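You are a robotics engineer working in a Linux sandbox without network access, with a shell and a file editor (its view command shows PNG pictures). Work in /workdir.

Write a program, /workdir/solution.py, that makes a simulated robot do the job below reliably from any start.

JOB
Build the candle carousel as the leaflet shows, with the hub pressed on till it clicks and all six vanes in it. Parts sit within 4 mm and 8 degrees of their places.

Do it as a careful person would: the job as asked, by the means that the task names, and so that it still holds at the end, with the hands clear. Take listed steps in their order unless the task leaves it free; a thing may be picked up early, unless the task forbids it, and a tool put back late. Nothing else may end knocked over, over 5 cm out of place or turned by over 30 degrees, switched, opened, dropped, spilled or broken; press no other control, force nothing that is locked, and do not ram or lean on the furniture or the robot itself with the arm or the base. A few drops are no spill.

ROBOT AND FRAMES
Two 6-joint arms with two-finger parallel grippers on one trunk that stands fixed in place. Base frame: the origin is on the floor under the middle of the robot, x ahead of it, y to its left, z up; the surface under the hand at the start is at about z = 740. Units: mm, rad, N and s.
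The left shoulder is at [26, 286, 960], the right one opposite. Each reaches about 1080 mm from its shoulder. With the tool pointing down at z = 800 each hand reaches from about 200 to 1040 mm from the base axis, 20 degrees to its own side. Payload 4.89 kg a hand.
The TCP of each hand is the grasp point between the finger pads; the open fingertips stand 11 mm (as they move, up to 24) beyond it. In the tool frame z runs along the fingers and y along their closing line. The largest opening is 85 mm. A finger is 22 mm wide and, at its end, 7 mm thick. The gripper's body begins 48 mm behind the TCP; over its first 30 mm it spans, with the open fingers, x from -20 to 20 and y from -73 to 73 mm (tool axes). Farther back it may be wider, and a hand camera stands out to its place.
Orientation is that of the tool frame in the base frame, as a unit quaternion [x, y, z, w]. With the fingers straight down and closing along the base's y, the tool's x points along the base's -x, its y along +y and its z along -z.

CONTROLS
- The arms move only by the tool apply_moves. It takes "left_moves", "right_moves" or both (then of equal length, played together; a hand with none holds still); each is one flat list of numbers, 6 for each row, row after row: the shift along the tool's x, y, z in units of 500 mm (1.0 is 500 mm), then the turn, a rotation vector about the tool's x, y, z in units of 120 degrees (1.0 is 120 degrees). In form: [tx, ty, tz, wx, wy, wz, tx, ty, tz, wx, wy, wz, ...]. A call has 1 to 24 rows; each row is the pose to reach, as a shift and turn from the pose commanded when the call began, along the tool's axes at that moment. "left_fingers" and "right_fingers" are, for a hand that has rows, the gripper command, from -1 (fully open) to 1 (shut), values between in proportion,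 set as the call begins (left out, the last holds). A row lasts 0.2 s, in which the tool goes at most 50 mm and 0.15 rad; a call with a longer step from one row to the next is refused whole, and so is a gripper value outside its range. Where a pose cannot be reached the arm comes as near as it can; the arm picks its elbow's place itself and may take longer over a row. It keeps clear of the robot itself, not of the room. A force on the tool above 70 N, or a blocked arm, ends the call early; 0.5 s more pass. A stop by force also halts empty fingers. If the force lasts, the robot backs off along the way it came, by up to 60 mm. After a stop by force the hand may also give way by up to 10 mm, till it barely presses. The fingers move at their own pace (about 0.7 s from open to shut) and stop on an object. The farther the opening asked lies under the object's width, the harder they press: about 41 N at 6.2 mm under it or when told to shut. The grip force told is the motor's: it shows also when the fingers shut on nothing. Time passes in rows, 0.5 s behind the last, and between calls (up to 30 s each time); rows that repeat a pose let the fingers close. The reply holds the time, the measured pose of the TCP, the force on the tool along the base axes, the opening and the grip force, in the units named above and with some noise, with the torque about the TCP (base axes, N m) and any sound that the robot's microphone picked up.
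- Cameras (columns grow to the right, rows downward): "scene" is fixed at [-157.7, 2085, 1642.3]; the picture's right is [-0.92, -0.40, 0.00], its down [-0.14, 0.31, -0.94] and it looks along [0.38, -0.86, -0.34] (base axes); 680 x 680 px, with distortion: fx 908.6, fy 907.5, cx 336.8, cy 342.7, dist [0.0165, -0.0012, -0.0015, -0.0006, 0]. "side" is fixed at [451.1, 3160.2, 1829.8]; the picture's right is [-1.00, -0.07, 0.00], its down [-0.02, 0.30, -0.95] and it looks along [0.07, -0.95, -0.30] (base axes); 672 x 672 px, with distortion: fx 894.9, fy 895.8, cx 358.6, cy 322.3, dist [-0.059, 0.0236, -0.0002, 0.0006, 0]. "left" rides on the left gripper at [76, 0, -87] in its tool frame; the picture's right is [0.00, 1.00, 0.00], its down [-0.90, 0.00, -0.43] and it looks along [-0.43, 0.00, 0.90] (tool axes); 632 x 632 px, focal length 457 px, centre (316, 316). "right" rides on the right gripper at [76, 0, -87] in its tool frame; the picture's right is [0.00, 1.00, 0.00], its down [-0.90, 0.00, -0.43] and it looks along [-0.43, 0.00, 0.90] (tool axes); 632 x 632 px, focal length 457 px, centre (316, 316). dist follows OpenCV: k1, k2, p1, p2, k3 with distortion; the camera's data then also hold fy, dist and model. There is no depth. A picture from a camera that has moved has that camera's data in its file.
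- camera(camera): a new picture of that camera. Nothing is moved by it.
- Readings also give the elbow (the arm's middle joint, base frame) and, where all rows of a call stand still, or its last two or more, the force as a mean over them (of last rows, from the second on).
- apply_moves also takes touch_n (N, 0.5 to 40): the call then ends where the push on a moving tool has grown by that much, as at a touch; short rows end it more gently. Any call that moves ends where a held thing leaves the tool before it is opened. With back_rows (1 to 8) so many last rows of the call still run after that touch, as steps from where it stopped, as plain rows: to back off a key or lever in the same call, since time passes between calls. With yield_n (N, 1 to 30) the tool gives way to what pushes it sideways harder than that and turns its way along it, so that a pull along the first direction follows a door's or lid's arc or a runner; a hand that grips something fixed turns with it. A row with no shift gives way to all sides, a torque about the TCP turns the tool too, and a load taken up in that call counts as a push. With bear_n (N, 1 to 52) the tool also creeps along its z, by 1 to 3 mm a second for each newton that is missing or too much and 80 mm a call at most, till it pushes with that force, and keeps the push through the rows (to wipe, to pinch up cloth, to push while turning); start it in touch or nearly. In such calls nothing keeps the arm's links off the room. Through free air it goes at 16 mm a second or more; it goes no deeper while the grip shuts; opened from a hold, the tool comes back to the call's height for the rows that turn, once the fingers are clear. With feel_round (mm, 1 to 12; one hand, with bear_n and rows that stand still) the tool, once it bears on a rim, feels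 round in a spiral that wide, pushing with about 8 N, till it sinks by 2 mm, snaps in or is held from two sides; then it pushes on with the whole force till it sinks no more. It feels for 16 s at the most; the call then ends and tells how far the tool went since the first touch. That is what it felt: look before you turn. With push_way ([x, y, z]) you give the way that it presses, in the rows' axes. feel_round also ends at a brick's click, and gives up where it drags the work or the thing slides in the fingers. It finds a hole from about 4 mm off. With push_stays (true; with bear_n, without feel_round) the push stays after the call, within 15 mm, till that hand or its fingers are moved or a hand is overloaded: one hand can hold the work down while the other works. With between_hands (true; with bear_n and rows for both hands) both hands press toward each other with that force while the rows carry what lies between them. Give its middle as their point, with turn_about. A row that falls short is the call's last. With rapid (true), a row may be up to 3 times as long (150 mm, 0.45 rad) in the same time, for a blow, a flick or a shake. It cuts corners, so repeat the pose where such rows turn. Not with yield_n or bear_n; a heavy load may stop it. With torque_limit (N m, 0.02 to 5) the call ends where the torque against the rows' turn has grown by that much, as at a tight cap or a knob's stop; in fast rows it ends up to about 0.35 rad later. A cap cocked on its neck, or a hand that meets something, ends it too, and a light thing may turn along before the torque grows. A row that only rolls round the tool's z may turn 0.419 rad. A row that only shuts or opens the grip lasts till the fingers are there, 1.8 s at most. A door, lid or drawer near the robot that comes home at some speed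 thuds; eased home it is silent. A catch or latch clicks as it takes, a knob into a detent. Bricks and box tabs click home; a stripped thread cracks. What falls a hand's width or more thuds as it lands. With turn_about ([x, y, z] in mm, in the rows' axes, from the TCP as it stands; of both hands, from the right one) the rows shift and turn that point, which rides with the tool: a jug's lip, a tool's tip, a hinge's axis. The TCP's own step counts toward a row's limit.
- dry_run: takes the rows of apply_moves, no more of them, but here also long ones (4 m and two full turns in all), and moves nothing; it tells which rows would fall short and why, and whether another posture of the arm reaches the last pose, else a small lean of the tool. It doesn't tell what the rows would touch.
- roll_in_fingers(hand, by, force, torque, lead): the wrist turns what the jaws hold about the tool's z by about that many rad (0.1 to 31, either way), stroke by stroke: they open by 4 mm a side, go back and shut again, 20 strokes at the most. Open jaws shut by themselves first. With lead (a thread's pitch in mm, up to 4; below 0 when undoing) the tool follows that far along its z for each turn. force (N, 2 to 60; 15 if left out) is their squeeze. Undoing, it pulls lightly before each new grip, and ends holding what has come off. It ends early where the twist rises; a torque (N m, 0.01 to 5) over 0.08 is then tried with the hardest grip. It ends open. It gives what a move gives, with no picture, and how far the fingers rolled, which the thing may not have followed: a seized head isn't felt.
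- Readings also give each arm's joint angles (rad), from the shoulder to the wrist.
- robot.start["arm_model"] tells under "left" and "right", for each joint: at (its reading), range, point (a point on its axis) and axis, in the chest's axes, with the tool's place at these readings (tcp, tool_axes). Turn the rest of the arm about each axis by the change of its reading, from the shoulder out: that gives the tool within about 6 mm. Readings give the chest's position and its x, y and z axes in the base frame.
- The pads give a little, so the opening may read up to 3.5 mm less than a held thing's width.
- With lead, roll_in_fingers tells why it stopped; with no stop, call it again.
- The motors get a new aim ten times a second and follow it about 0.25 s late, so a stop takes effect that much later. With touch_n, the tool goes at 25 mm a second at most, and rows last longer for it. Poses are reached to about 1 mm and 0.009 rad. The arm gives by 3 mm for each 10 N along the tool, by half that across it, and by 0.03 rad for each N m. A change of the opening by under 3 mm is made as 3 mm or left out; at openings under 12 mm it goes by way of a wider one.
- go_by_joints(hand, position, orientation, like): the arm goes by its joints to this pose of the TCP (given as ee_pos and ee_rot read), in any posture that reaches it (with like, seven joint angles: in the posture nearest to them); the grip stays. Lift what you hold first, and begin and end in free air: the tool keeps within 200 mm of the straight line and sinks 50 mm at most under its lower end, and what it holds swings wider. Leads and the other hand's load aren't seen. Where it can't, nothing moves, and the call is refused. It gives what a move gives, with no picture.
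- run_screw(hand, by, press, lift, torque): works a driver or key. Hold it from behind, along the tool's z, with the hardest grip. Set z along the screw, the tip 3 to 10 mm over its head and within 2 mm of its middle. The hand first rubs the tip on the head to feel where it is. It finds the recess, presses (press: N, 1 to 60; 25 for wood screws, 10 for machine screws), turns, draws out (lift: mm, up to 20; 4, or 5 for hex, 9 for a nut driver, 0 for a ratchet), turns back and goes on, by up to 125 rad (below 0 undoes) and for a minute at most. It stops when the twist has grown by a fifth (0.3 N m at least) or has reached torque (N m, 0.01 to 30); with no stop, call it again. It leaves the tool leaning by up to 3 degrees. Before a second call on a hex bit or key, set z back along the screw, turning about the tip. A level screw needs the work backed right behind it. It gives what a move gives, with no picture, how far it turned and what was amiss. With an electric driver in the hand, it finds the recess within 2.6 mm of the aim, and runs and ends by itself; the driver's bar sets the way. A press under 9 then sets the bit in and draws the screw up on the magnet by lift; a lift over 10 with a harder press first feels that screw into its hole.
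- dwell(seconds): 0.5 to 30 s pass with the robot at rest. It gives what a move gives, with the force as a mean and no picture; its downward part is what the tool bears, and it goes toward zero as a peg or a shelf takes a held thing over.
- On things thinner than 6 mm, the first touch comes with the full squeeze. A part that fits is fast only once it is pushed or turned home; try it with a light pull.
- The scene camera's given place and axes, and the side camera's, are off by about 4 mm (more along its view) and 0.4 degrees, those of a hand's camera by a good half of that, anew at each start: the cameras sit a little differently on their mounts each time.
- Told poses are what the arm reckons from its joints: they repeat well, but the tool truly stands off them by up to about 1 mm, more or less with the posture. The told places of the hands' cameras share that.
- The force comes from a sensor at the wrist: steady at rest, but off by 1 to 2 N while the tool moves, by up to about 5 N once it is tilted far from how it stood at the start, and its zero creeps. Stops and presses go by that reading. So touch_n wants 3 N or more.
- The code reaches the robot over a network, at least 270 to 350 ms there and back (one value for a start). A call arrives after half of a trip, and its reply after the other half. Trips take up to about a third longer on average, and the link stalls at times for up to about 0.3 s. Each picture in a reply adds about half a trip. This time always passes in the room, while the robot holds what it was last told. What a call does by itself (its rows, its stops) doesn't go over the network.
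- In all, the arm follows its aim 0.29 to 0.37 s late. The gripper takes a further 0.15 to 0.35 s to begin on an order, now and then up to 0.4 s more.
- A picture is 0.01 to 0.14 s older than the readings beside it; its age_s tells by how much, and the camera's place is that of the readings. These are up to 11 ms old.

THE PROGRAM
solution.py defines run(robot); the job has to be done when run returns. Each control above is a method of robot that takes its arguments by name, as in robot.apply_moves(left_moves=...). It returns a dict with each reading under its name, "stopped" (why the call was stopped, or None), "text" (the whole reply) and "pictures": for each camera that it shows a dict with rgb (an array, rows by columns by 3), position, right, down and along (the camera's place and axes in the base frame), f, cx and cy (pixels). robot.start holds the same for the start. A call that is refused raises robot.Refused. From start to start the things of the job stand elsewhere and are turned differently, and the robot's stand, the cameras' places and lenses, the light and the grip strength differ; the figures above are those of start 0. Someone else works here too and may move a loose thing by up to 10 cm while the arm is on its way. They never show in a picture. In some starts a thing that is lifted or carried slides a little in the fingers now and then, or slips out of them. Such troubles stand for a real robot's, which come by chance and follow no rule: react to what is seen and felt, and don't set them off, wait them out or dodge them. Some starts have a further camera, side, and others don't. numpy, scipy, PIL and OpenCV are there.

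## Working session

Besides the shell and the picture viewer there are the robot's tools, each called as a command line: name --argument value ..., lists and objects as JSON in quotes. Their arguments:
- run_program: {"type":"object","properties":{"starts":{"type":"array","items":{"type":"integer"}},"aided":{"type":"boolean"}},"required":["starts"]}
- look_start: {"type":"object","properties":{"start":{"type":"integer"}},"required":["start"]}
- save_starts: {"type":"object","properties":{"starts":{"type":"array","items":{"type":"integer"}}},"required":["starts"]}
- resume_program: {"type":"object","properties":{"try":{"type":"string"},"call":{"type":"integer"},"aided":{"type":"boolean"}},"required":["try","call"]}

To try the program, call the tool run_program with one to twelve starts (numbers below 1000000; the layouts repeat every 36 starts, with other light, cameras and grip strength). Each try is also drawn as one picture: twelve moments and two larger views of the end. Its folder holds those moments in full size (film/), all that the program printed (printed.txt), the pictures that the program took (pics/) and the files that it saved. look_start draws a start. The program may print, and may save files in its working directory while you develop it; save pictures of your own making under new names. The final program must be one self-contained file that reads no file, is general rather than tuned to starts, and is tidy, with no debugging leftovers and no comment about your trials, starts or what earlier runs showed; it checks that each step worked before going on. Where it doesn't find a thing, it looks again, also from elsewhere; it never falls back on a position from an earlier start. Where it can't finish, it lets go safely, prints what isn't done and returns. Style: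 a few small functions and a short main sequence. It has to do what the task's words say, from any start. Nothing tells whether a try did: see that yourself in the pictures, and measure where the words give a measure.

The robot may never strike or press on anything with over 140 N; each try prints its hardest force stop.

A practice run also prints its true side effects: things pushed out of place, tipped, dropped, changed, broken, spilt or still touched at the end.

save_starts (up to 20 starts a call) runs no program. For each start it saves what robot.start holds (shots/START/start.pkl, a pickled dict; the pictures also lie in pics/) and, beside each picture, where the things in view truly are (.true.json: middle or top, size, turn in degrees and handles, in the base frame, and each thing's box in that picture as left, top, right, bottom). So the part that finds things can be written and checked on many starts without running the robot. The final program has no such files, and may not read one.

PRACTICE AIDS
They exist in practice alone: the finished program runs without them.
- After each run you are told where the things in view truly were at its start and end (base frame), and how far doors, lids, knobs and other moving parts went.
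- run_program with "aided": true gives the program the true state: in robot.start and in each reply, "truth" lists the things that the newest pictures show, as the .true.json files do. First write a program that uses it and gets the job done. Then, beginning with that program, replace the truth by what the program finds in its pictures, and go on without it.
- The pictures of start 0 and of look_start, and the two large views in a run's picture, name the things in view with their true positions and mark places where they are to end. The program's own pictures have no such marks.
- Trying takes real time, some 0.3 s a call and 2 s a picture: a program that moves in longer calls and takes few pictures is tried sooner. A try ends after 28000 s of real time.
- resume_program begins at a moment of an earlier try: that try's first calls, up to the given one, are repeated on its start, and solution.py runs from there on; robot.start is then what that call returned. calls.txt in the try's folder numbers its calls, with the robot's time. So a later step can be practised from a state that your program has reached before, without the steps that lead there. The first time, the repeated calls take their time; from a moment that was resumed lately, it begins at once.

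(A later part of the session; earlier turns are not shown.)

```bash
cd /workdir && ls && wc -l src/* && cat src/a_geom.py src/b_shapes.py
```

```text
__pycache__
build.sh
cal005.npy
calib0.py
dev.py
dims.py
explib.py
mont.py
montage.py
pics
rect.py
runs
shots
solution.py
src
start0
t_colour.py
t_find.py
t_models.py
v
   71 src/a_geom.py
  187 src/b_shapes.py
  219 src/c_vision.py
  150 src/d_search.py
  101 src/e_robot.py
  728 total
"""Builds the candle carousel: turntable, figures, candles, posts, yoke, hub and vanes.

The parts are found by colour and fitted by their edges in the hand cameras. Each one is gripped in a way that
suits both where it lies and where it goes, measured again in the fingers, lowered by touch and then checked.
Lengths are in mm, forces in N; poses are 4 x 4 matrices in the robot's base frame.
"""
import collections
import functools
import itertools

import cv2
import numpy as np
from scipy.spatial import ConvexHull, cKDTree
from scipy.spatial.transform import Rotation

TABLE = 740.0
UP = np.array([0.0, 0.0, 1.0])
SIDES = ("left", "right")
inv, norm = np.linalg.inv, np.linalg.norm
random = np.random.default_rng(0)


# ---------------------------------------------------------------- poses

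def pose(position=(0, 0, 0), axes=np.eye(3)):
    matrix = np.eye(4)
    matrix[:3, :3], matrix[:3, 3] = axes, position
    return matrix


def shift(x=0.0, y=0.0, z=0.0):
    return pose((x, y, z))


def turn(axis, degrees):
    i, j = {"x": (1, 2), "y": (2, 0), "z": (0, 1)}[axis]
    matrix, cos, sin = np.eye(4), np.cos(np.radians(degrees)), np.sin(np.radians(degrees))
    matrix[i, i], matrix[i, j], matrix[j, i], matrix[j, j] = cos, -sin, sin, cos
    return matrix


def twist(step):
    """The pose of a shift followed by a rotation vector."""
    return pose(step[:3], Rotation.from_rotvec(step[3:]).as_matrix())


def untwist(matrix):
    return np.r_[matrix[:3, 3], Rotation.from_matrix(matrix[:3, :3]).as_rotvec()]


def apply(matrix, points):
    return np.asarray(points) @ matrix[:3, :3].T + matrix[:3, 3]


def unit(vectors):
    return vectors / (norm(vectors, axis=-1, keepdims=True) + 1e-9)


def heading(vector):
    return np.degrees(np.arctan2(vector[1], vector[0]))


def angle(a, b):
    return np.degrees(np.arccos(np.clip(unit(a) @ unit(b), -1, 1)))


def around(count, radius, first=0.0):
    """Poses evenly spread on a circle, their x axes pointing outward."""
    return [turn("z", first + 360 * i / count) @ shift(radius) for i in range(count)]


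# ---------------------------------------------------------------- shapes of the parts

# Shades of each colour: the logarithms of red over green, blue over green and brightness, less those of the table.
SHADES = {
    "table": [(0, 0, 0), (0.05, 0.04, 0.4), (0, 0, -0.7), (-0.07, -0.05, -0.2)],
    "green": [(-0.42, -0.3, -0.55), (-0.25, -0.18, -0.3)],
    "red": [(1.15, 0.08, -0.3), (0.7, 0.13, 0.1), (0.48, 0.14, 0.25), (1.0, -0.1, -0.5)],
    "wood": [(0.33, -0.18, 0.1), (0.26, -0.07, 0.4), (0.37, -0.3, -0.4)],
    "brown": [(0.55, -0.14, -0.1), (0.43, -0.03, 0.1), (0.58, -0.3, -0.6)],
    "brass": [(0.42, -0.6, -0.1), (0.65, -1.2, -0.8)],
    "white": [(0.17, 0.14, 0.5), (0.2, 0.08, 0.6)],
    "black": [(0.15, 0.15, -0.6), (0.2, 0.1, -1.6)],
}
COLOURS = list(SHADES)
UNKNOWN = len(COLOURS)


def level(outline, z, at=np.eye(4)):
    return apply(at, np.c_[outline, np.full(len(outline), z)])


def circle(radius, count=None, first=0.0):
    count = count or (24 if radius < 16 else 64)
    angles = np.radians(first) + np.arange(count) * 2 * np.pi / count
    return radius * np.c_[np.cos(angles), np.sin(angles)]


def oblong(x0, x1, y0, y1):
    return np.array([[x0, y0], [x1, y0], [x1, y1], [x0, y1]], float)


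def square(half):
    return oblong(-half, half, -half, half)


def lathe(colour, profile, at=np.eye(4)):
    """A turned piece from (radius, height) pairs."""
    count = len(circle(max(radius for radius, _ in profile)))
    return colour, np.array([level(circle(radius, count), z, at) for radius, z in profile])


def prism(colour, outline, z0, z1, at=np.eye(4)):
    return colour, np.array([level(outline, z0, at), level(outline, z1, at)])


def mirrored(half):
    """A closed outline from its half below the x axis."""
    return np.array(half + [(x, -y) for x, y in reversed(half)], float)


Solid = collections.namedtuple("Solid", "planes corners centre radius")


class Shape:
    """Pieces, each a colour and a stack of outlines, and the rims of the holes in them."""

    def __init__(self, pieces, holes=(), spacing=2.5):
        self.solids, edges, skin = [], [], []
        for colour, rings in pieces:
            faces = self.face_normals(rings)
            after = np.roll(rings, -1, axis=1)
            edges += [self.sample(rings, after, faces[:-1], faces[1:], spacing),
                      self.sample(rings[:-1], rings[1:], faces[1:-1], np.roll(faces[1:-1], 1, axis=1), spacing)]
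            skin.append(self.cover(rings, faces, COLOURS.index(colour), 1.4 * spacing))
            self.solids += [self.convex(np.vstack(pair)) for pair in zip(rings, rings[1:])
                            if norm(pair[0].mean(0) - pair[1].mean(0)) > 0.9]
        for rim in holes:
            faces = np.tile(UP, (len(rim), 1))
            edges.append(self.sample(rim, np.roll(rim, -1, axis=0), faces, -faces, 0.6 * spacing))
        self.edges, self.skin = np.vstack(edges), np.vstack(skin)
        self.points, self.colours = self.skin[:, :3], self.skin[:, 6].astype(int)
        self.centre = (self.points.min(0) + self.points.max(0)) / 2
        self.radius = norm(self.points - self.centre, axis=1).max()

    @staticmethod
    def face_normals(rings):
        after = np.roll(rings, -1, axis=1)
        walls = unit(np.cross(after[1:] - rings[:-1], rings[1:] - after[:-1]))
        cap = np.broadcast_to(unit(rings[-1].mean(0) - rings[0].mean(0)), rings[:1].shape)
        return np.vstack([-cap, walls, cap])

    @staticmethod
    def sample(starts, ends, faces, others, spacing):
        """Rows of point, direction and the normals of the two faces that meet there."""
        starts, ends, faces, others = (a.reshape(-1, 3) for a in (starts, ends, faces, others))
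        total = np.r_[0, np.cumsum(norm(ends - starts, axis=1))]
        places = np.arange(spacing / 2, total[-1], spacing)
        i = np.searchsorted(total, places) - 1
        along = unit(ends - starts)[i]
        return np.hstack([starts[i] + along * (places - total[i])[:, None], along, faces[i], others[i]])

    @staticmethod
    def cover(rings, faces, colour, spacing):
        """Rows of point, normal and colour all over the surface."""
        ends = np.broadcast_to(rings.mean(1, keepdims=True), rings.shape)
        rings = np.vstack([ends[:1], rings, ends[-1:]])
        after, rows = np.roll(rings, -1, axis=1), []
        across = int(norm(after - rings, axis=2).max() / spacing) + 2
        for k in range(len(rings) - 1):
            along = int(norm(rings[k + 1] - rings[k], axis=1).max() / spacing) + 2
            s, t = np.meshgrid(np.linspace(0, 1, 2 * across)[:-1], np.linspace(0, 1, 2 * along))
            s, t = s.reshape(-1, 1, 1), t.reshape(-1, 1, 1)
            points = (1 - t) * ((1 - s) * rings[k] + s * after[k]) + t * ((1 - s) * rings[k + 1] + s * after[k + 1])
            rows.append(np.dstack([points, np.broadcast_to(faces[k], points.shape)]).reshape(-1, 6))
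        rows = random.permutation(np.vstack(rows))
        rows = rows[np.unique(np.round(rows[:, :3] / spacing), axis=0, return_index=True)[1]]
        return np.c_[rows, np.full(len(rows), colour)]

    @staticmethod
    def convex(corners):
        centre = corners.mean(0)
        planes = np.unique(ConvexHull(corners).equations.round(4), axis=0)
        return Solid(planes, corners, centre, norm(corners - centre, axis=1).max())


CUPS, POST_HOLES, POCKETS, SOCKETS = around(4, 80), around(4, 80, 45), around(3, 36), around(6, 20)
RACK_SLOTS = [shift(0, y) for y in (-82.5, -27.5, 27.5, 82.5)]
VANE_SLOTS = [shift(-15, y) for y in range(-115, 116, 46)]
ALONG_X, ALONG_Y = (pose(axes=np.roll(np.eye(3), i, axis=0)) for i in (1, 2))
FOOT = lathe("wood", [(10.2, 0), (11, 0.8), (11, 15)])
YOKE_BAR = mirrored([(-93, -7), (-88, -12), (88, -12), (93, -7)])

SHAPES = {
    "base": Shape(
        [prism("brown", square(20), 0, 8), prism("brown", circle(106, 8, 22.5), 8, 28),
         lathe("brass", [(15, 28), (15, 36)])]
        + [lathe("brass", [(13.7, 28), (13.7, 29.7), (9.8, 29.7), (9.8, 44)], at) for at in CUPS],
        [level(circle(4.4), 36)] + [level(circle(7.4), 44, at) for at in CUPS]
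        + [level(circle(5.4), 28, at) for at in POST_HOLES]),
    "turntable": Shape(
        [lathe("wood", [(3, 0), (4, 1), (4, 24.5)]), lathe("red", [(55, 24.5), (55, 34.5)]),
         lathe("wood", [(6, 34.5), (6, 158), (4, 158), (4, 173), (3, 174)])],
        [level(circle(12), 34.5, at) for at in POCKETS]),
    "snowman": Shape(
        [FOOT, lathe("white", [(6.5, 15), (10.8, 19), (12.8, 24), (12.8, 29), (10.8, 34), (6.5, 38), (8.8, 41.5),
                               (9.5, 45.5), (8.8, 49.5), (6, 53.5)]),
         lathe("black", [(9.5, 53.5), (9.5, 55), (6, 55), (6, 65)])]),
    "tree": Shape([FOOT, lathe("green", [(14, 19), (8.5, 33), (12, 33), (6.3, 46), (9, 46), (0.8, 64)])]),
    "candle": Shape([lathe("red", [(6.2, 0), (7, 0.8), (7, 61.5), (1.5, 69)])]),
    "post": Shape(
        [lathe("wood", [(4, 0), (5, 1), (5, 14), (9, 14), (9, 27.5), (6, 32), (8.5, 37), (6.5, 43), (8.1, 60),
                        (8.1, 83), (6.5, 100), (8.5, 106), (6, 111), (9, 115.5), (9, 129), (5, 129), (5, 142),
                        (4, 143)])]),
    "yoke": Shape(
        [prism("brown", YOKE_BAR, 0, 12, turn("z", yaw)) for yaw in (0, 90)],
        [level(circle(7), 12)] + [level(circle(6.05), 12, at) for at in CUPS]),
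    "hub": Shape(
        [lathe("red", [(29, 0), (29, 18)])],
        [level(circle(4.2), 18)] + [level(square(4.3), 18, at) for at in SOCKETS]),
    "vane": Shape(
        [prism("wood", oblong(-6, 38, -6, 6), 0, 12), prism("wood", square(4), -14, 0),
         prism("wood", mirrored([(30, -7), (95, -20), (104, -12)]), -1.2, 1.2, shift(z=6) @ turn("x", 35))],
        spacing=2.0),
    "rack": Shape(
        [prism("wood", oblong(-48, 48, -110, 110), 0, 22)],
        [level(circle(7.8), 22, shift(-28) @ at) for at in RACK_SLOTS]),
    "tray": Shape(
        [prism("wood", oblong(-35, 35, -135, 135), 0, 22)], [level(square(4.4), 22, at) for at in VANE_SLOTS]),
    "block": Shape([prism("wood", square(35), 0, 28)], [level(circle(4.4), 28)]),
    "leaflet": Shape([prism("white", [(4, 0), (0, 7), (0, 190), (261, 148)], -210, 210, ALONG_Y)], spacing=6.0),
}

MOUNT = shift(75.7, 0, -87.4) @ turn("y", -25.49) @ turn("z", 90)


def fingertip(gap):
    """How far the fingertips stand beyond the tool's point."""
    return np.sqrt(57.15 ** 2 - (gap / 2 - 5.3) ** 2) - 32.75


@functools.cache
def gripper(gap):
    """The fingers and the palm in the tool's frame."""
    y, z = gap / 2, fingertip(gap)
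    back = [(y + 7, z - 37), (y + 14.5, z - 37), (y + 14.5, z - 7), (y + 7, z - 7)]
    links = [(10, -92), (65, -92), (65 + y / 4, -70), (y + 32, z - 45), (y + 17, z - 37), (y + 1, z - 37), (10, -48)]
    finger = [(oblong(y, y + 7, z - 37, z), 11), (back, 9), (links, 19)]
    return Shape([prism("black", oblong(-40, 40, -100, -48), -20, 20, ALONG_X)]
                 + [prism("black", edge, -half, half, turn("z", yaw) @ ALONG_X) for edge, half in finger for yaw in (0, 180)],
                 spacing=6.0)


HOUSING = Shape([prism("black", circle(42, 8), -250, -99), prism("black", oblong(-57, -20, -19, 19), -120, -81),
                 prism("black", [(-82, 68), (-93, 100), (-116, 92), (-128, 30), (-114, 30)], -17, 17, ALONG_Y)],
                spacing=8.0)
```

```bash
cd /workdir && cat src/c_vision.py src/d_search.py
```

```text
# ---------------------------------------------------------------- seeing

class Thing:
    """Something on the table as last seen. It rides along with its holder: another thing, or a hand."""

    def __init__(self, kind, at, shape=None):
        self.kind, self.shape, self.holder, self.local, self.done = kind, shape or SHAPES[kind], None, at, False

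    @property
    def at(self):
        return self.holder.at @ self.local if self.holder else self.local

    @at.setter
    def at(self, at):
        self.local = inv(self.holder.at) @ at if self.holder else at

    @property
    def centre(self):
        return apply(self.at, self.shape.centre)

    def pass_to(self, holder):
        at, self.holder = self.at, holder
        self.at = at


class View:
    """A picture of a hand's camera."""

    def __init__(self, picture, hand):
        self.hand, self.rgb, self.gap = hand, picture["rgb"], round(hand.gap)
        self.told = pose(picture["position"], np.c_[picture["right"], picture["down"], picture["along"]])
        self.focal, self.middle = picture["f"], np.array([picture["cx"], picture["cy"]]) - 0.5
        mix = np.float32([[0.33, 0.33, 0.33], [0.9, -0.9, 0], [0.3, 0.3, -0.6]])
        self.channels = cv2.GaussianBlur(cv2.transform(self.rgb.astype(np.float32), mix), (0, 0), 0.7)
        self.labels = label_colours(self.rgb)
        self.labels[self.silhouette(Thing("fingers", self.told @ inv(MOUNT), gripper(self.gap)))] = UNKNOWN

    @property
    def camera(self):
        return self.told @ self.hand.mount_error

    @property
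    def matrix(self):
        lens = np.array([[self.focal, 0, self.middle[0]], [0, self.focal, self.middle[1]], [0, 0, 1]])
        return lens @ inv(self.camera)[:3]

    def project(self, points):
        matrix = self.matrix
        scaled = points @ matrix[:, :3].T + matrix[:, 3]
        return scaled[..., :2] / np.maximum(scaled[..., 2:], 1)

    def silhouette(self, thing):
        mask = np.zeros(self.rgb.shape[:2], np.uint8)
        for solid in thing.shape.solids:
            corners = apply(thing.at, solid.corners)
            if apply(inv(self.camera), corners)[:, 2].min() > 1:
                cv2.fillConvexPoly(mask, cv2.convexHull(self.project(corners).round().astype(np.int32)), 1)
        return cv2.dilate(mask, np.ones((5, 5))) > 0

    def label_at(self, points):
        pixels = self.project(points).round().astype(int)
        inside = ((pixels > 3) & (pixels < np.array(self.labels.shape[::-1]) - 4)).all(1)
        return np.where(inside, self.labels[pixels[:, 1] * inside, pixels[:, 0] * inside], UNKNOWN)

    def sees(self, points, things, itself=None):
        """Which of the points are in the picture and hidden neither by the fingers nor by the things."""
        seen, eye = self.label_at(points) != UNKNOWN, self.camera[:3, 3]
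        for thing in things:
            i, back = np.flatnonzero(seen), inv(thing.at)
            seen[i] = ~hidden(thing.shape, apply(back, eye), apply(back, points[i]), thing is itself)
        return seen


def label_colours(rgb):
    """The number of the nearest colour for each pixel, after balancing the picture on the green of the table."""
    red, green, blue = np.log(cv2.pyrDown(rgb).reshape(-1, 3).T + np.float32(4))
    tones = np.c_[red - green, blue - green, (red + green + blue) / 3]
    table = tones[(abs(red + blue - 2 * green + 0.38) < 0.15) & (abs(red - blue - 0.05) < 0.25) & (green > 4)]
    tones -= np.median(np.vstack([table[::10], np.tile([-0.14, -0.22, 4.75], (50, 1))]), axis=0)
    weights = np.float32([1, 1, 0.13])
    shades = np.vstack(list(SHADES.values()), dtype=np.float32) * weights
    nearest = np.argmax((tones * weights) @ shades.T - (shades ** 2).sum(1) / 2, axis=1)
    labels = np.repeat(np.arange(UNKNOWN, dtype=np.uint8), [len(each) for each in SHADES.values()])[nearest]
    return cv2.resize(labels.reshape((len(rgb) + 1) // 2, -1), rgb.shape[1::-1], interpolation=cv2.INTER_NEAREST)


def passes(rays, centre, radius):
    """Which rays from the origin come within the radius of the centre."""
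    t = np.clip(rays @ centre / (rays * rays).sum(1), 0, 1)
    return norm(rays * t[:, None] - centre, axis=1) < radius


def hidden(shape, eye, points, own):
    """Which points the shape hides from the eye; its own points count as hidden only from well inside it."""
    rays, result = points - eye, np.zeros(len(points), bool)
    if not passes(rays, shape.centre - eye, shape.radius + 1).any():
        return result
    for planes, _, centre, radius in shape.solids:
        i = np.flatnonzero(passes(rays, centre - eye, radius + 1) & ~result)
        height = planes[:, :3] @ eye + planes[:, 3] + (0.2 if own else -0.3)
        rate = rays[i] @ planes[:, :3].T + 1e-9
        t = -height / rate
        result[i] = np.where(rate < 0, t, 0).max(1) < np.minimum(np.where(rate > 0, t, 1).min(1), 0.995)
    return result


def outline(thing, view, others, most=260):
    """Points and directions, in the thing's frame, of its visible creases and silhouette."""
    edges = thing.shape.edges
    toward = unit(apply(inv(thing.at), view.camera[:3, 3]) - edges[:, :3])
    first, second = (edges[:, 6:9] * toward).sum(1), (edges[:, 9:] * toward).sum(1)
    crease = (edges[:, 6:9] * edges[:, 9:]).sum(1) < 0.5
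    edges = edges[(first * second < 0) | (crease & (first > 0))]
    edges = edges[random.permutation(len(edges))[:3 * most]]
    edges = edges[view.sees(apply(thing.at, edges[:, :3]), others + [thing], thing)][:most]
    return edges[:, :3], edges[:, 3:6]


def edge_peaks(view, pixels, normals, reach, count=4):
    """Offsets and strengths of the clearest edges that cross each normal within reach."""
    steps = np.arange(-reach - 1.5, reach + 1.6, 0.5)
    along = normals[:, ::-1] * [1, -1]
    profile = 0
    for side in (-1.5, 0, 1.5):
        grid = ((pixels + side * along)[:, None] + normals[:, None] * steps[:, None]).astype(np.float32)
        profile = profile + cv2.remap(view.channels, grid, None, cv2.INTER_CUBIC, borderMode=cv2.BORDER_REPLICATE) / 3
    slope = norm(profile[:, 4:] - profile[:, :-4], axis=2)
    before, peak, after = slope[:, :-2], slope[:, 1:-1], slope[:, 2:]
    offsets = steps[3:-3] + 0.25 * (before - after) / np.minimum(before - 2 * peak + after, -1e-6)
    contrast = peak / (profile[:, 3:-3, 0] + 30)
    strong = np.clip(3 * peak / (cv2.dilate(peak, np.ones((1, 15))) + 1e-6) - 1, 0, 1)
    strength = np.where((peak > before) & (peak >= after), strong * contrast ** 2 / (contrast ** 2 + 0.07 ** 2), 0)
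    best = np.argsort(-strength, axis=1)[:, :count]
    return np.clip(np.take_along_axis(offsets, best, 1), -reach, reach), np.take_along_axis(strength, best, 1)


def measure(thing, view, edges, frame, reach):
    """Edge peaks beside the outline, and how it moves with a twist of the thing in the frame or of the camera."""
    points = apply(thing.at, edges[0])
    pixels, camera = view.project(points), view.camera
    along = unit(view.project(points + 0.1 * edges[1] @ thing.at[:3, :3].T) - pixels)
    normals = along[:, ::-1] * [1, -1]
    local = apply(inv(camera), points)
    pull = np.c_[normals, -(normals * local[:, :2]).sum(1) / local[:, 2]] * view.focal / local[:, 2:]
    inside = pull @ camera[:3, :3].T @ frame[:3, :3]
    by_thing = np.c_[inside, np.cross(apply(inv(frame), points), inside)]
    return (*edge_peaks(view, pixels, normals, reach), by_thing, -np.c_[pull, np.cross(local, pull)])


def solve(offsets, strengths, jacobian, spread, done, reach, noise=1.5):
    """The step that best lays an outline on the edge peaks; `done` was already stepped away from the prior."""
    def kernel(steps, width):
        return strengths * np.exp(-0.5 * ((offsets - (steps @ jacobian.T)[..., None]) / width) ** 2)

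    information = jacobian.T @ jacobian / len(jacobian) / (reach / 2.5) ** 2 + np.diag(spread ** -2.0)
    steps = random.multivariate_normal(np.zeros(len(spread)), inv(information), 300 if reach > 5 else 1)
    steps[0] = 0
    steps = steps[np.argsort(-kernel(steps, max(reach / 6, 1)).max(2).sum(1))[:5]]
    for width in np.geomspace(max(reach / 4, 1.2), 0.7, 8):
        weights = kernel(steps, width)
        weights /= weights.sum(2, keepdims=True) + 0.15
        scale = (noise * width / 0.7) ** -2
        steps = np.array([np.linalg.solve(scale * (jacobian.T * w.sum(1)) @ jacobian + np.diag(spread ** -2.0),
                                          scale * jacobian.T @ (w * offsets).sum(1) - done / spread ** 2)
                          for w in weights])
    merits = kernel(steps, 0.9).max(2).sum(1) - 2 * (((steps + done) / spread) ** 2).sum(1)
    best = np.argmax(merits)
    return steps[best], kernel(steps[best], 0.9).max(1)


def fit(thing, views, others, spread, frame=None, reach=12):
    """Moves the thing onto its edges, within the spread (mm and degrees, in the frame). Returns the share matched."""
    spread, done, matched = np.r_[spread[:3], np.radians(spread[3:])], np.zeros(6), np.zeros(1)
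    frame = pose(thing.centre) if frame is None else frame
    for reach in (reach, 4, 3):
        outlines = [(view, outline(thing, view, others)) for view in views]
        data = [measure(thing, view, edges, frame, reach) for view, edges in outlines if len(edges[0]) > 8]
        if not data:
            return 0.0
        offsets, strengths, jacobian, _ = map(np.vstack, zip(*data))
        step, matched = solve(offsets, strengths, jacobian, spread, done, reach)
        thing.at, done = frame @ twist(step) @ inv(frame) @ thing.at, done + step
    return matched.mean()


def colour_share(thing, views, others):
    """The share of the thing's visible skin that has its colours in the pictures."""
    skin = thing.shape.skin[::len(thing.shape.skin) // 200 + 1]
    points, normals, hits = apply(thing.at, skin[:, :3]), skin[:, 3:6] @ thing.at[:3, :3].T, [np.zeros(2)]
    for view in views:
        i = np.flatnonzero((unit(view.camera[:3, 3] - points) * normals).sum(1) > 0.4)
        i = i[view.sees(points[i], others + [thing], thing)]
        hits.append(view.label_at(points[i]) == skin[i, 6])
    return np.concatenate(hits).mean()


def calibrate(hands, things, views):
    """Finds how each camera sits on its hand, together with the places of flat things that several views show."""
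    spread = np.r_[np.tile([2.5, 2.5, 2.5, 0.005, 0.005, 0.005], len(hands)), np.tile([5, 5, 0.1], len(things))]
    done = np.zeros(len(spread))
    for reach in (14, 10, 6, 4, 3):
        data = []
        for (k, thing), view in itertools.product(enumerate(things), views):
            edges = outline(thing, view, [other for other in things if other is not thing], 120)
            if len(edges[0]) > 8:
                offsets, strengths, by_thing, by_camera = measure(thing, view, edges, pose(thing.centre), reach)
                jacobian = np.zeros((len(offsets), len(spread)))
                jacobian[:, 6 * hands.index(view.hand) + np.arange(6)] = by_camera
                jacobian[:, 6 * len(hands) + 3 * k + np.arange(3)] = by_thing[:, [0, 1, 5]]
                data.append((offsets, strengths, jacobian))
        step, matched = solve(*map(np.vstack, zip(*data)), spread, done, reach)
        for hand, change in zip(hands, step[:6 * len(hands)].reshape(-1, 6)):
            hand.mount_error = hand.mount_error @ twist(change)
        for thing, (x, y, yaw) in zip(things, step[6 * len(hands):].reshape(-1, 3)):
            thing.at = pose(thing.centre) @ twist([x, y, 0, 0, 0, yaw]) @ pose(-thing.centre) @ thing.at
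        done += step
    return matched.mean()


# ---------------------------------------------------------------- searching

CELL, STENCIL_TOP = 4.0, 100
WHOLE_TABLE = ((340, -700), (1130, 720))
# How many there are, the turn after which it looks the same, and the roll and pitch in which it can rest if not upright.
Kind = collections.namedtuple("Kind", "count period rests")
KINDS = {
    "leaflet": Kind(1, 360, []), "base": Kind(1, 90, []), "rack": Kind(1, 360, []), "tray": Kind(1, 360, []),
    "yoke": Kind(1, 90, []), "turntable": Kind(1, 120, [(0, 25), (0, 110)]), "block": Kind(1, 90, []),
    "hub": Kind(1, 60, []), "candle": Kind(4, 1, [(0, 90)]), "post": Kind(4, 1, [(0, 90)]),
    "snowman": Kind(1, 1, [(0, 90)]), "tree": Kind(2, 1, [(0, 90)]),
    "vane": Kind(6, 360, [(-81, -5), (-44, 8), (0, 7), (92, -6), (124, 0), (163, 0)]),
}
SLOTS = {"candle": ("rack", [shift(x, 0, 6) @ at for x in (-28, 28) for at in RACK_SLOTS]),
         "post": ("rack", [shift(x, 0, 8) @ at for x in (-28, 28) for at in RACK_SLOTS]),
         "vane": ("tray", [shift(z=22) @ at @ turn("x", -3) for at in VANE_SLOTS])}


def stances(kind):
    """The poses in which a thing of this kind can rest on the floor z = 0, its centre over the origin."""
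    shape = SHAPES[kind]
    for roll, pitch in [(0, 0)] * (kind != "vane") + KINDS[kind].rests:
        at = turn("y", pitch) @ turn("x", roll)
        at = shift(*-apply(at, shape.centre)[:2], -apply(at, shape.points)[:, 2].min()) @ at
        span = 40 if kind == "leaflet" else 360 if roll or pitch else KINDS[kind].period
        yield at, np.arange(-span / 2, span / 2, min(15, 450 / shape.radius))


def stencil(shape, at):
    """Points on a resting shape that vote for their colour, and points around it that vote against it."""
    up = np.flatnonzero(shape.skin[:, 3:6] @ at[2, :3] > -0.3)
    points, colours = apply(at, shape.points[up]), shape.colours[up]
    beside = points + 9 * unit(random.normal(size=points.shape) * [1, 1, 0])
    low, outside = points[:, 2] < STENCIL_TOP, cKDTree(points[:, :2]).query(beside[:, :2])[0] > 5
    on, off = random.choice(np.flatnonzero(low), 80), random.choice(np.flatnonzero(low & outside), 60)
    return np.vstack([points[on], beside[off]]), colours[np.r_[on, off]], np.repeat([1 / 80, -1 / 60], [80, 60])


def unexplained(view, things):
    """The view's colours, unknown wherever they belong to one of the things."""
    labels = view.labels.copy()
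    for thing in things:
        own = np.isin(np.arange(UNKNOWN + 1), thing.shape.colours) | (thing.kind == "leaflet")
        labels[view.silhouette(thing) & own[labels]] = UNKNOWN
    return labels


def colour_volume(views, things, corner, size, colours):
    """For each colour and each cell of a box, the share of the views that show this colour there."""
    volume, known = np.zeros((len(colours), *size), np.float32), np.full(size, 0.4, np.float32)
    for view in views:
        labels, matrix = unexplained(view, things), view.matrix @ pose(corner, CELL * np.eye(3))
        layers = np.dstack([cv2.warpPerspective(
            labels, np.c_[matrix[:, 1], matrix[:, 0], matrix[:, 3] + z * matrix[:, 2]], (size[1], size[0]),
            flags=cv2.INTER_NEAREST | cv2.WARP_INVERSE_MAP, borderValue=UNKNOWN) for z in range(size[2])])
        known += layers != UNKNOWN
        volume += layers == colours[:, None, None, None]
    return volume / known


def guesses(kind, views, things, area, floors=(0,)):
    """Likely poses of a thing of this kind, with its centre in the area (two corners); the likeliest first."""
    shape, found = SHAPES[kind], []
    rests = [(shift(z=floor) @ at, yaws) for at, yaws in stances(kind) for floor in floors]
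    border, colours = int(shape.radius / CELL) + 5, np.unique(shape.colours)
    corner = np.r_[np.array(area[0]) - border * CELL, TABLE]
    height = min(max(apply(at, shape.points)[:, 2].max() for at, _ in rests), STENCIL_TOP)
    size = np.r_[np.subtract(area[1], area[0]) / CELL + 2 * border, height / CELL + 2].astype(int)
    volume = colour_volume(views, things, corner, size, colours)
    for at, yaws in rests:
        points, own, weights = stencil(shape, at)
        own = np.searchsorted(colours, own)
        main = np.bincount(own).argmax()
        layer = cv2.blur(volume[main, :, :, int(np.median(points[own == main, 2]) / CELL)], (3, 3))
        near = cv2.dilate(layer, np.ones((3, 3)), iterations=1 + int(norm(points[own == main, :2].mean(0)) / CELL))
        cells = np.argwhere(near[border:-border, border:-border] > 0.3) + border
        for yaw in yaws if len(cells) else ():
            steps = np.round(apply(turn("z", yaw), points) / CELL).astype(int)
            offsets = ((own * size[0] + steps[:, 0]) * size[1] + steps[:, 1]) * size[2] + steps[:, 2]
            scores = volume.ravel()[(cells @ [size[1] * size[2], size[2]])[:, None] + offsets] @ weights
            place = corner + np.r_[cells[scores.argmax()], 0] * CELL
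            found.append((scores.max(), pose(place) @ turn("z", yaw) @ at))
    return sorted((each for each in found if each[0] > 0.15), key=lambda each: -each[0])


def best_views(thing, views, count=5):
    points = apply(thing.at, thing.shape.points[::20])
    return sorted(views, key=lambda view: -(view.label_at(points) != UNKNOWN).mean()
                  / norm(view.camera[:3, 3] - thing.centre))[:count]


def settle(thing, views, others, spread, frame=None, reach=12):
    """Fits the thing to the views. Returns how well edges and colours then agree, from 0 to 1."""
    views = best_views(thing, views)
    return fit(thing, views, others, spread, frame, reach) * colour_share(thing, views, others)


def best_fit(kind, poses, views, others, spread):
    """A thing of this kind fitted from each of the poses in turn; the best of them."""
    things = [Thing(kind, at) for at in poses]
    for thing in things:
        thing.match = settle(thing, views, others, spread)
    return max(things, key=lambda thing: thing.match, default=None)


def search(kind, views, things, area, floors):
    """The best fitting thing of this kind that isn't among the things yet, or None."""
    poses = []
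    for _, at in guesses(kind, views, things, area, floors):
        if len(poses) < 4 and all(rows_between(at, other, 8) > 1.9 for other in poses):
            poses.append(at)
    lean = 6 if KINDS[kind].rests else 0.2
    best = best_fit(kind, poses, views, things, (5, 5, lean, lean, lean, 8))
    if best and kind in ("turntable", "hub"):
        spins = [best.at @ turn("z", yaw) for yaw in range(0, KINDS[kind].period, 20)]
        best = best_fit(kind, spins, views, things, (2, 2, lean, lean, lean, 10))
    return best


def of_kind(things, *kinds):
    return [thing for thing in things if thing.kind in kinds]


def fill_slots(kind, views, things):
    """Adds the parts of this kind that stand in the free slots of their holder."""
    name, slots = SLOTS[kind]
    for holder, slot in itertools.product(of_kind(things, name), slots):
        at = holder.at @ slot
        if all(norm(thing.at[:3, 3] - at[:3, 3]) > 10 for thing in things):
            thing = best_fit(kind, [at], views, things, (1, 1, 0.5, 1.5, 1.5, 1.5))
            LOG.append((kind,'slot',thing.match))
            if thing.match > 0.3 and len(of_kind(things, kind)) < KINDS[kind].count:
                thing.pass_to(holder)
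                things.append(thing)


def take_stock(kinds, views, things, area=WHOLE_TABLE, floors=(0,)):
    """Adds to the things what is still missing of these kinds and shows in the views."""
    for kind in kinds:
        if kind in SLOTS:
            fill_slots(kind, views, things)
        while len(of_kind(things, kind)) < KINDS[kind].count:
            thing = search(kind, views, things, area, floors)
            LOG.append((kind,'search',thing.match if thing else 0))
            if thing is None or thing.match < 0.2:
                break
            things.append(thing)


LOG=[]
```

```bash
cd /workdir && cat src/e_robot.py dev.py t_find.py solution.py build.sh
```

```text
# ---------------------------------------------------------------- the arms

DOWN = turn("y", 180)
PAN_AXIS = np.array([60.0, -420, 960])
LOWEST, HIGHEST = np.array([[-100, -60, 14, -75, -65, -170], [100, 105, 158, 75, 65, 170]])


class Hand:
    """An arm with its gripper and camera. The left arm is the right one mirrored.

    A posture holds, in degrees: pan, shoulder, elbow, the tool's lean in and out of the arm's plane, and its roll.
    """

    def __init__(self, side):
        self.side, self.mirror = side, np.diag([1.0, -1 if side == "left" else 1, 1, 1])
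        self.mount_error, self.load = np.eye(4), None

    def read(self, reply):
        self.at = pose(reply[self.side + "_ee_pos"], Rotation.from_quat(reply[self.side + "_ee_rot"]).as_matrix())
        self.gap = reply[self.side + "_finger_gap"]

    def posture(self, at, spare=0):
        """The posture that reaches the pose with so many degrees to spare, or None."""
        at = self.mirror @ at @ self.mirror
        x, y, z = at[:3, 3] - 242 * at[:3, 2] - PAN_AXIS
        radius = np.sqrt(max(x * x + y * y - 134 ** 2, 1))
        pan = np.degrees(np.arctan2(y, x) - np.arctan2(134, radius))
        axes = (turn("z", -pan) @ at)[:3, :3]
        lean = np.arctan2(-axes[0, 2], -axes[2, 2])
        out, up = radius - 100 * np.cos(lean), z + 100 * np.sin(lean)
        elbow = np.arccos(np.clip((out ** 2 + up ** 2 - 425 ** 2 - 392 ** 2) / (2 * 425 * 392), -1, 1))
        shoulder = np.arctan2(out, up) - np.arctan2(392 * np.sin(elbow), 425 + 392 * np.cos(elbow))
        forward = np.array([np.cos(lean), 0, -np.sin(lean)]) @ axes
        roll = np.arctan2(forward[1], -forward[0])
        angles = np.r_[pan, np.degrees([shoulder, elbow, lean, np.arcsin(np.clip(axes[1, 2], -1, 1)), roll])]
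        free = 35 < angles[1] + angles[2] - angles[3] < 235
        return angles if free and (angles > LOWEST + spare).all() and (angles < HIGHEST - spare).all() else None

    def chain(self, angles):
        """The poses of the elbow, the three wrist joints and the tool."""
        pan, shoulder, elbow, lean, aside, roll = angles
        links = [pose(PAN_AXIS) @ turn("z", pan) @ turn("y", shoulder) @ shift(z=425), turn("y", elbow) @ shift(z=392),
                 shift(y=134), turn("y", lean - shoulder - elbow) @ shift(100),
                 turn("x", aside) @ DOWN @ turn("z", roll) @ shift(z=242)]
        return self.mirror @ np.array(list(itertools.accumulate(links, np.matmul))) @ self.mirror

    def sweep(self, postures, step=45):
        """Tool poses a row apart while the joints go through the postures; it pauses at each of them."""
        poses = []
        for start, end in zip(postures, postures[1:]):
            rough = [self.chain(angles)[-1] for angles in np.linspace(start, end, 6)]
            count = int(5 * max(rows_between(a, b, step) for a, b in zip(rough, rough[1:])) + 0.99)
            poses += [self.chain(angles)[-1] for angles in np.linspace(start, end, count + 1)[1:]]
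            poses += poses[-1:] * (count > 0)
        return poses


def rows_between(start, end, step):
    move = untwist(inv(start) @ end)
    return max(norm(move[:3]) / step, norm(move[3:]) / 0.135)


def line(start, end, step=45):
    """Tool poses a row apart on the straight way to the end."""
    count, move = int(rows_between(start, end, step)) + 1, untwist(inv(start) @ end)
    return [start @ twist(move * (i + 1) / count) for i in range(count)]


class Bench:
    """The robot, and what it knows of the things on the table."""

    def __init__(self, robot):
        self.robot, self.hands, self.things = robot, [Hand(side) for side in SIDES], []
        self.read(robot.start)

    def read(self, reply):
        self.reply = reply
        for hand in self.hands:
            hand.read(reply)

    def play(self, paths, gap=None, **options):
        """Runs the hands along their paths together. Returns why it was stopped, or None."""
        count = max(map(len, paths.values()))
        for first in range(0, count, 24):
            for hand, path in paths.items():
                rows = (path + path[-1:] * count)[first:min(first + 24, count)]
                moves = np.array([untwist(inv(hand.at) @ at) for at in rows]) / np.repeat([500, np.radians(120)], 3)
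                options[hand.side + "_moves"] = moves.ravel().tolist()
                if gap is not None:
                    options[hand.side + "_fingers"] = float(np.clip(1 - 2 * gap / 85, -1, 1))
            self.read(self.robot.apply_moves(**options))
            if self.reply["stopped"]:
                break
        return self.reply["stopped"]

    def look(self, hand):
        view = View(self.robot.camera(camera=hand.side)["pictures"][hand.side], hand)
        hand.at = view.told @ inv(MOUNT)
        return view


import glob,pickle,time
exec(''.join(open(f).read() for f in sorted(glob.glob('/workdir/src/[a-z]_*.py'))))
class FakeHand:
    def __init__(s,err=np.eye(4),gap=85): s.mount_error=err;s.gap=gap
def draw(view,things,zoom=3,pad=25,others=None,box=None):
    P=[]
    for t in things:
        e=outline(t,view,[o for o in (others or things) if o is not t],most=3000);P.append(view.project(apply(t.at,e[0])))
    P=np.vstack(P)
    if len(P)==0: return np.zeros((10,10,3),np.uint8)
    lo=np.maximum(P.min(0)-pad,0).astype(int);hi=np.minimum(P.max(0)+pad,631).astype(int)
    if box is not None: lo,hi=np.array(box[:2]),np.array(box[2:])
    if zoom>20: zoom=zoom/max(hi-lo)
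    im=cv2.resize(view.rgb[lo[1]:hi[1],lo[0]:hi[0]],None,fx=zoom,fy=zoom,interpolation=cv2.INTER_CUBIC)
    for u in (P-lo+.5)*zoom-.5: cv2.circle(im,(int(round(u[0])),int(round(u[1]))),1,(0,255,255) if zoom>1.5 else (0,0,255),-1 if zoom>1.5 else 0)
    return im
def sheet(ims,out='/workdir/v/m.png',width=1800):
    rows=[[]]
    for i in ims:
        if sum(j.shape[1]+4 for j in rows[-1])+i.shape[1]+4>width and rows[-1]: rows.append([])
        rows[-1].append(i)
    R=[]
    for r in rows:
        h=max(i.shape[0] for i in r);x=np.hstack([np.pad(i,((0,h-i.shape[0]+4),(0,4),(0,0))) for i in r]);R.append(x)
    w=max(x.shape[1] for x in R)
    cv2.imwrite(out,np.vstack([np.pad(x,((0,0),(0,w-x.shape[1]),(0,0))) for x in R])[:,:,::-1])
def show(T): return np.r_[T[:3,3],Rotation.from_matrix(T[:3,:3]).as_euler('xyz',degrees=True)].round(2)
np.set_printoptions(suppress=True,linewidth=170)
import json
NAMES={'carousel base':'base','carousel turntable':'turntable','wooden tree':'tree','wooden snowman':'snowman','turned post':'post','red candle':'candle','cross yoke':'yoke','fan vane':'vane'}
def truth(s):
    T=[]
    for f in sorted(glob.glob(f'/workdir/shots/{s%36}/pics/*.true.json')):
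        for t in json.load(open(f))['things']:
            if not any(t['centre']==u['centre'] for u in T): T.append(t)
    for t in T: t['kind']=NAMES.get(t['name'],t['name'])
    return T
def survey_views(s):
    r=pickle.load(open(sorted(glob.glob(f'/workdir/runs/00[789]_start{s}/survey.pkl'))[-1],'rb'))
    H={n:Hand(n) for n in SIDES};V=[]
    for n,p,g,a in r:
        H[n].gap=g;H[n].at=a;V.append(View(p,H[n]))
    return list(H.values()),V
from dev import *
import sys
def tid(t,T):
    c=[u for u in T if u['kind']==t.kind]
    if not c: return None
    u=min(c,key=lambda u:norm(u['centre']-t.centre));d=t.centre-u['centre']
    return (round(norm(d),1),round(angle(t.at[:3,2],UP)-u['tilt'])) if norm(d)<30 or t.kind!='vane' else None
def one(s,false=True):
    H,V=survey_views(s);T=truth(s);things=[];t0=time.time();LOG.clear()
    take_stock(list(KINDS)[:5],V,things);pre=[round(t.match,2) for t in things]
    m=calibrate(H,of_kind(things,'base','rack','tray','yoke'),V)
    take_stock(list(KINDS),V,things);t1=time.time()-t0
    print(f'== {s} {t1:.0f}s n={len(things)} calib {m:.2f}',*[(untwist(h.mount_error)*[1,1,1,1e3,1e3,1e3]).round(1) for h in H])
    print('  ',' '.join(f'{t.kind[:3]}{"*" if t.holder else ""}:{t.match:.2f}'+(f'!{tid(t,T)}' if tid(t,T) and (tid(t,T)[0]>2 or abs(tid(t,T)[1])>3) else '') for t in things))
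    print('   loose vanes',[tuple(show(t.at)[2:5].round(0).tolist()) for t in of_kind(things,'vane') if not t.holder],'rejected',[(k[:3],w[:2],round(float(q),2)) for k,w,q in LOG if q>0.08 and q<(0.3 if w=='slot' else 0.2)])
    if false:
        print('   false',[(k[:3],round(float(t.match),2),t.centre[:2].round().tolist()) for k in list(KINDS)[1:] for t in [search(k,V,things,WHOLE_TABLE,(0,))] if t and t.match>0.08])
    pickle.dump([(t.kind,t.at,t.holder.kind if t.holder else None) for t in things],open(f'v/layout{s}.pkl','wb'))
    return H,V,things
if __name__=='__main__':
    for s in sys.argv[1:]: H,V,things=one(int(s))
    sheet([draw(v,things,.95,box=(0,0,632,632)) for v in V[:3]+V[7:10]],width=1830)
import sys; sys.path.insert(0,'/workdir')
from dev import *
SURVEY=[(500,150,0),(500,450,0),(780,450,0),(780,150,0),(720,220,90),(720,480,90)]
def run(robot):
    t0=time.time()
    b=Bench(robot);rec=[]
    for i,(x,y,yaw) in enumerate(SURVEY):
        paths={}
        for h in b.hands:
            T=h.mirror@shift(x,-y,1085)@turn('z',yaw)@DOWN@h.mirror
            up=shift(z=max(1085-h.at[2,3],0))@h.at
            paths[h]=h.sweep([h.posture(a) for a in ([h.at,up,T] if i==0 else [h.at,T])])
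        s=b.play(paths)
        if s: print(s)
        for h in b.hands:
            r=robot.camera(camera=h.side);rec.append((h.side,r['pictures'][h.side],h.gap,h.at))
    pickle.dump(rec,open('survey.pkl','wb'));print('real',round(time.time()-t0))
#!/bin/sh
cd /workdir && cat src/[a-z]_*.py | python3 -c "import sys; print(sys.stdin.read().rstrip())" > ${1:-solution.py}
```

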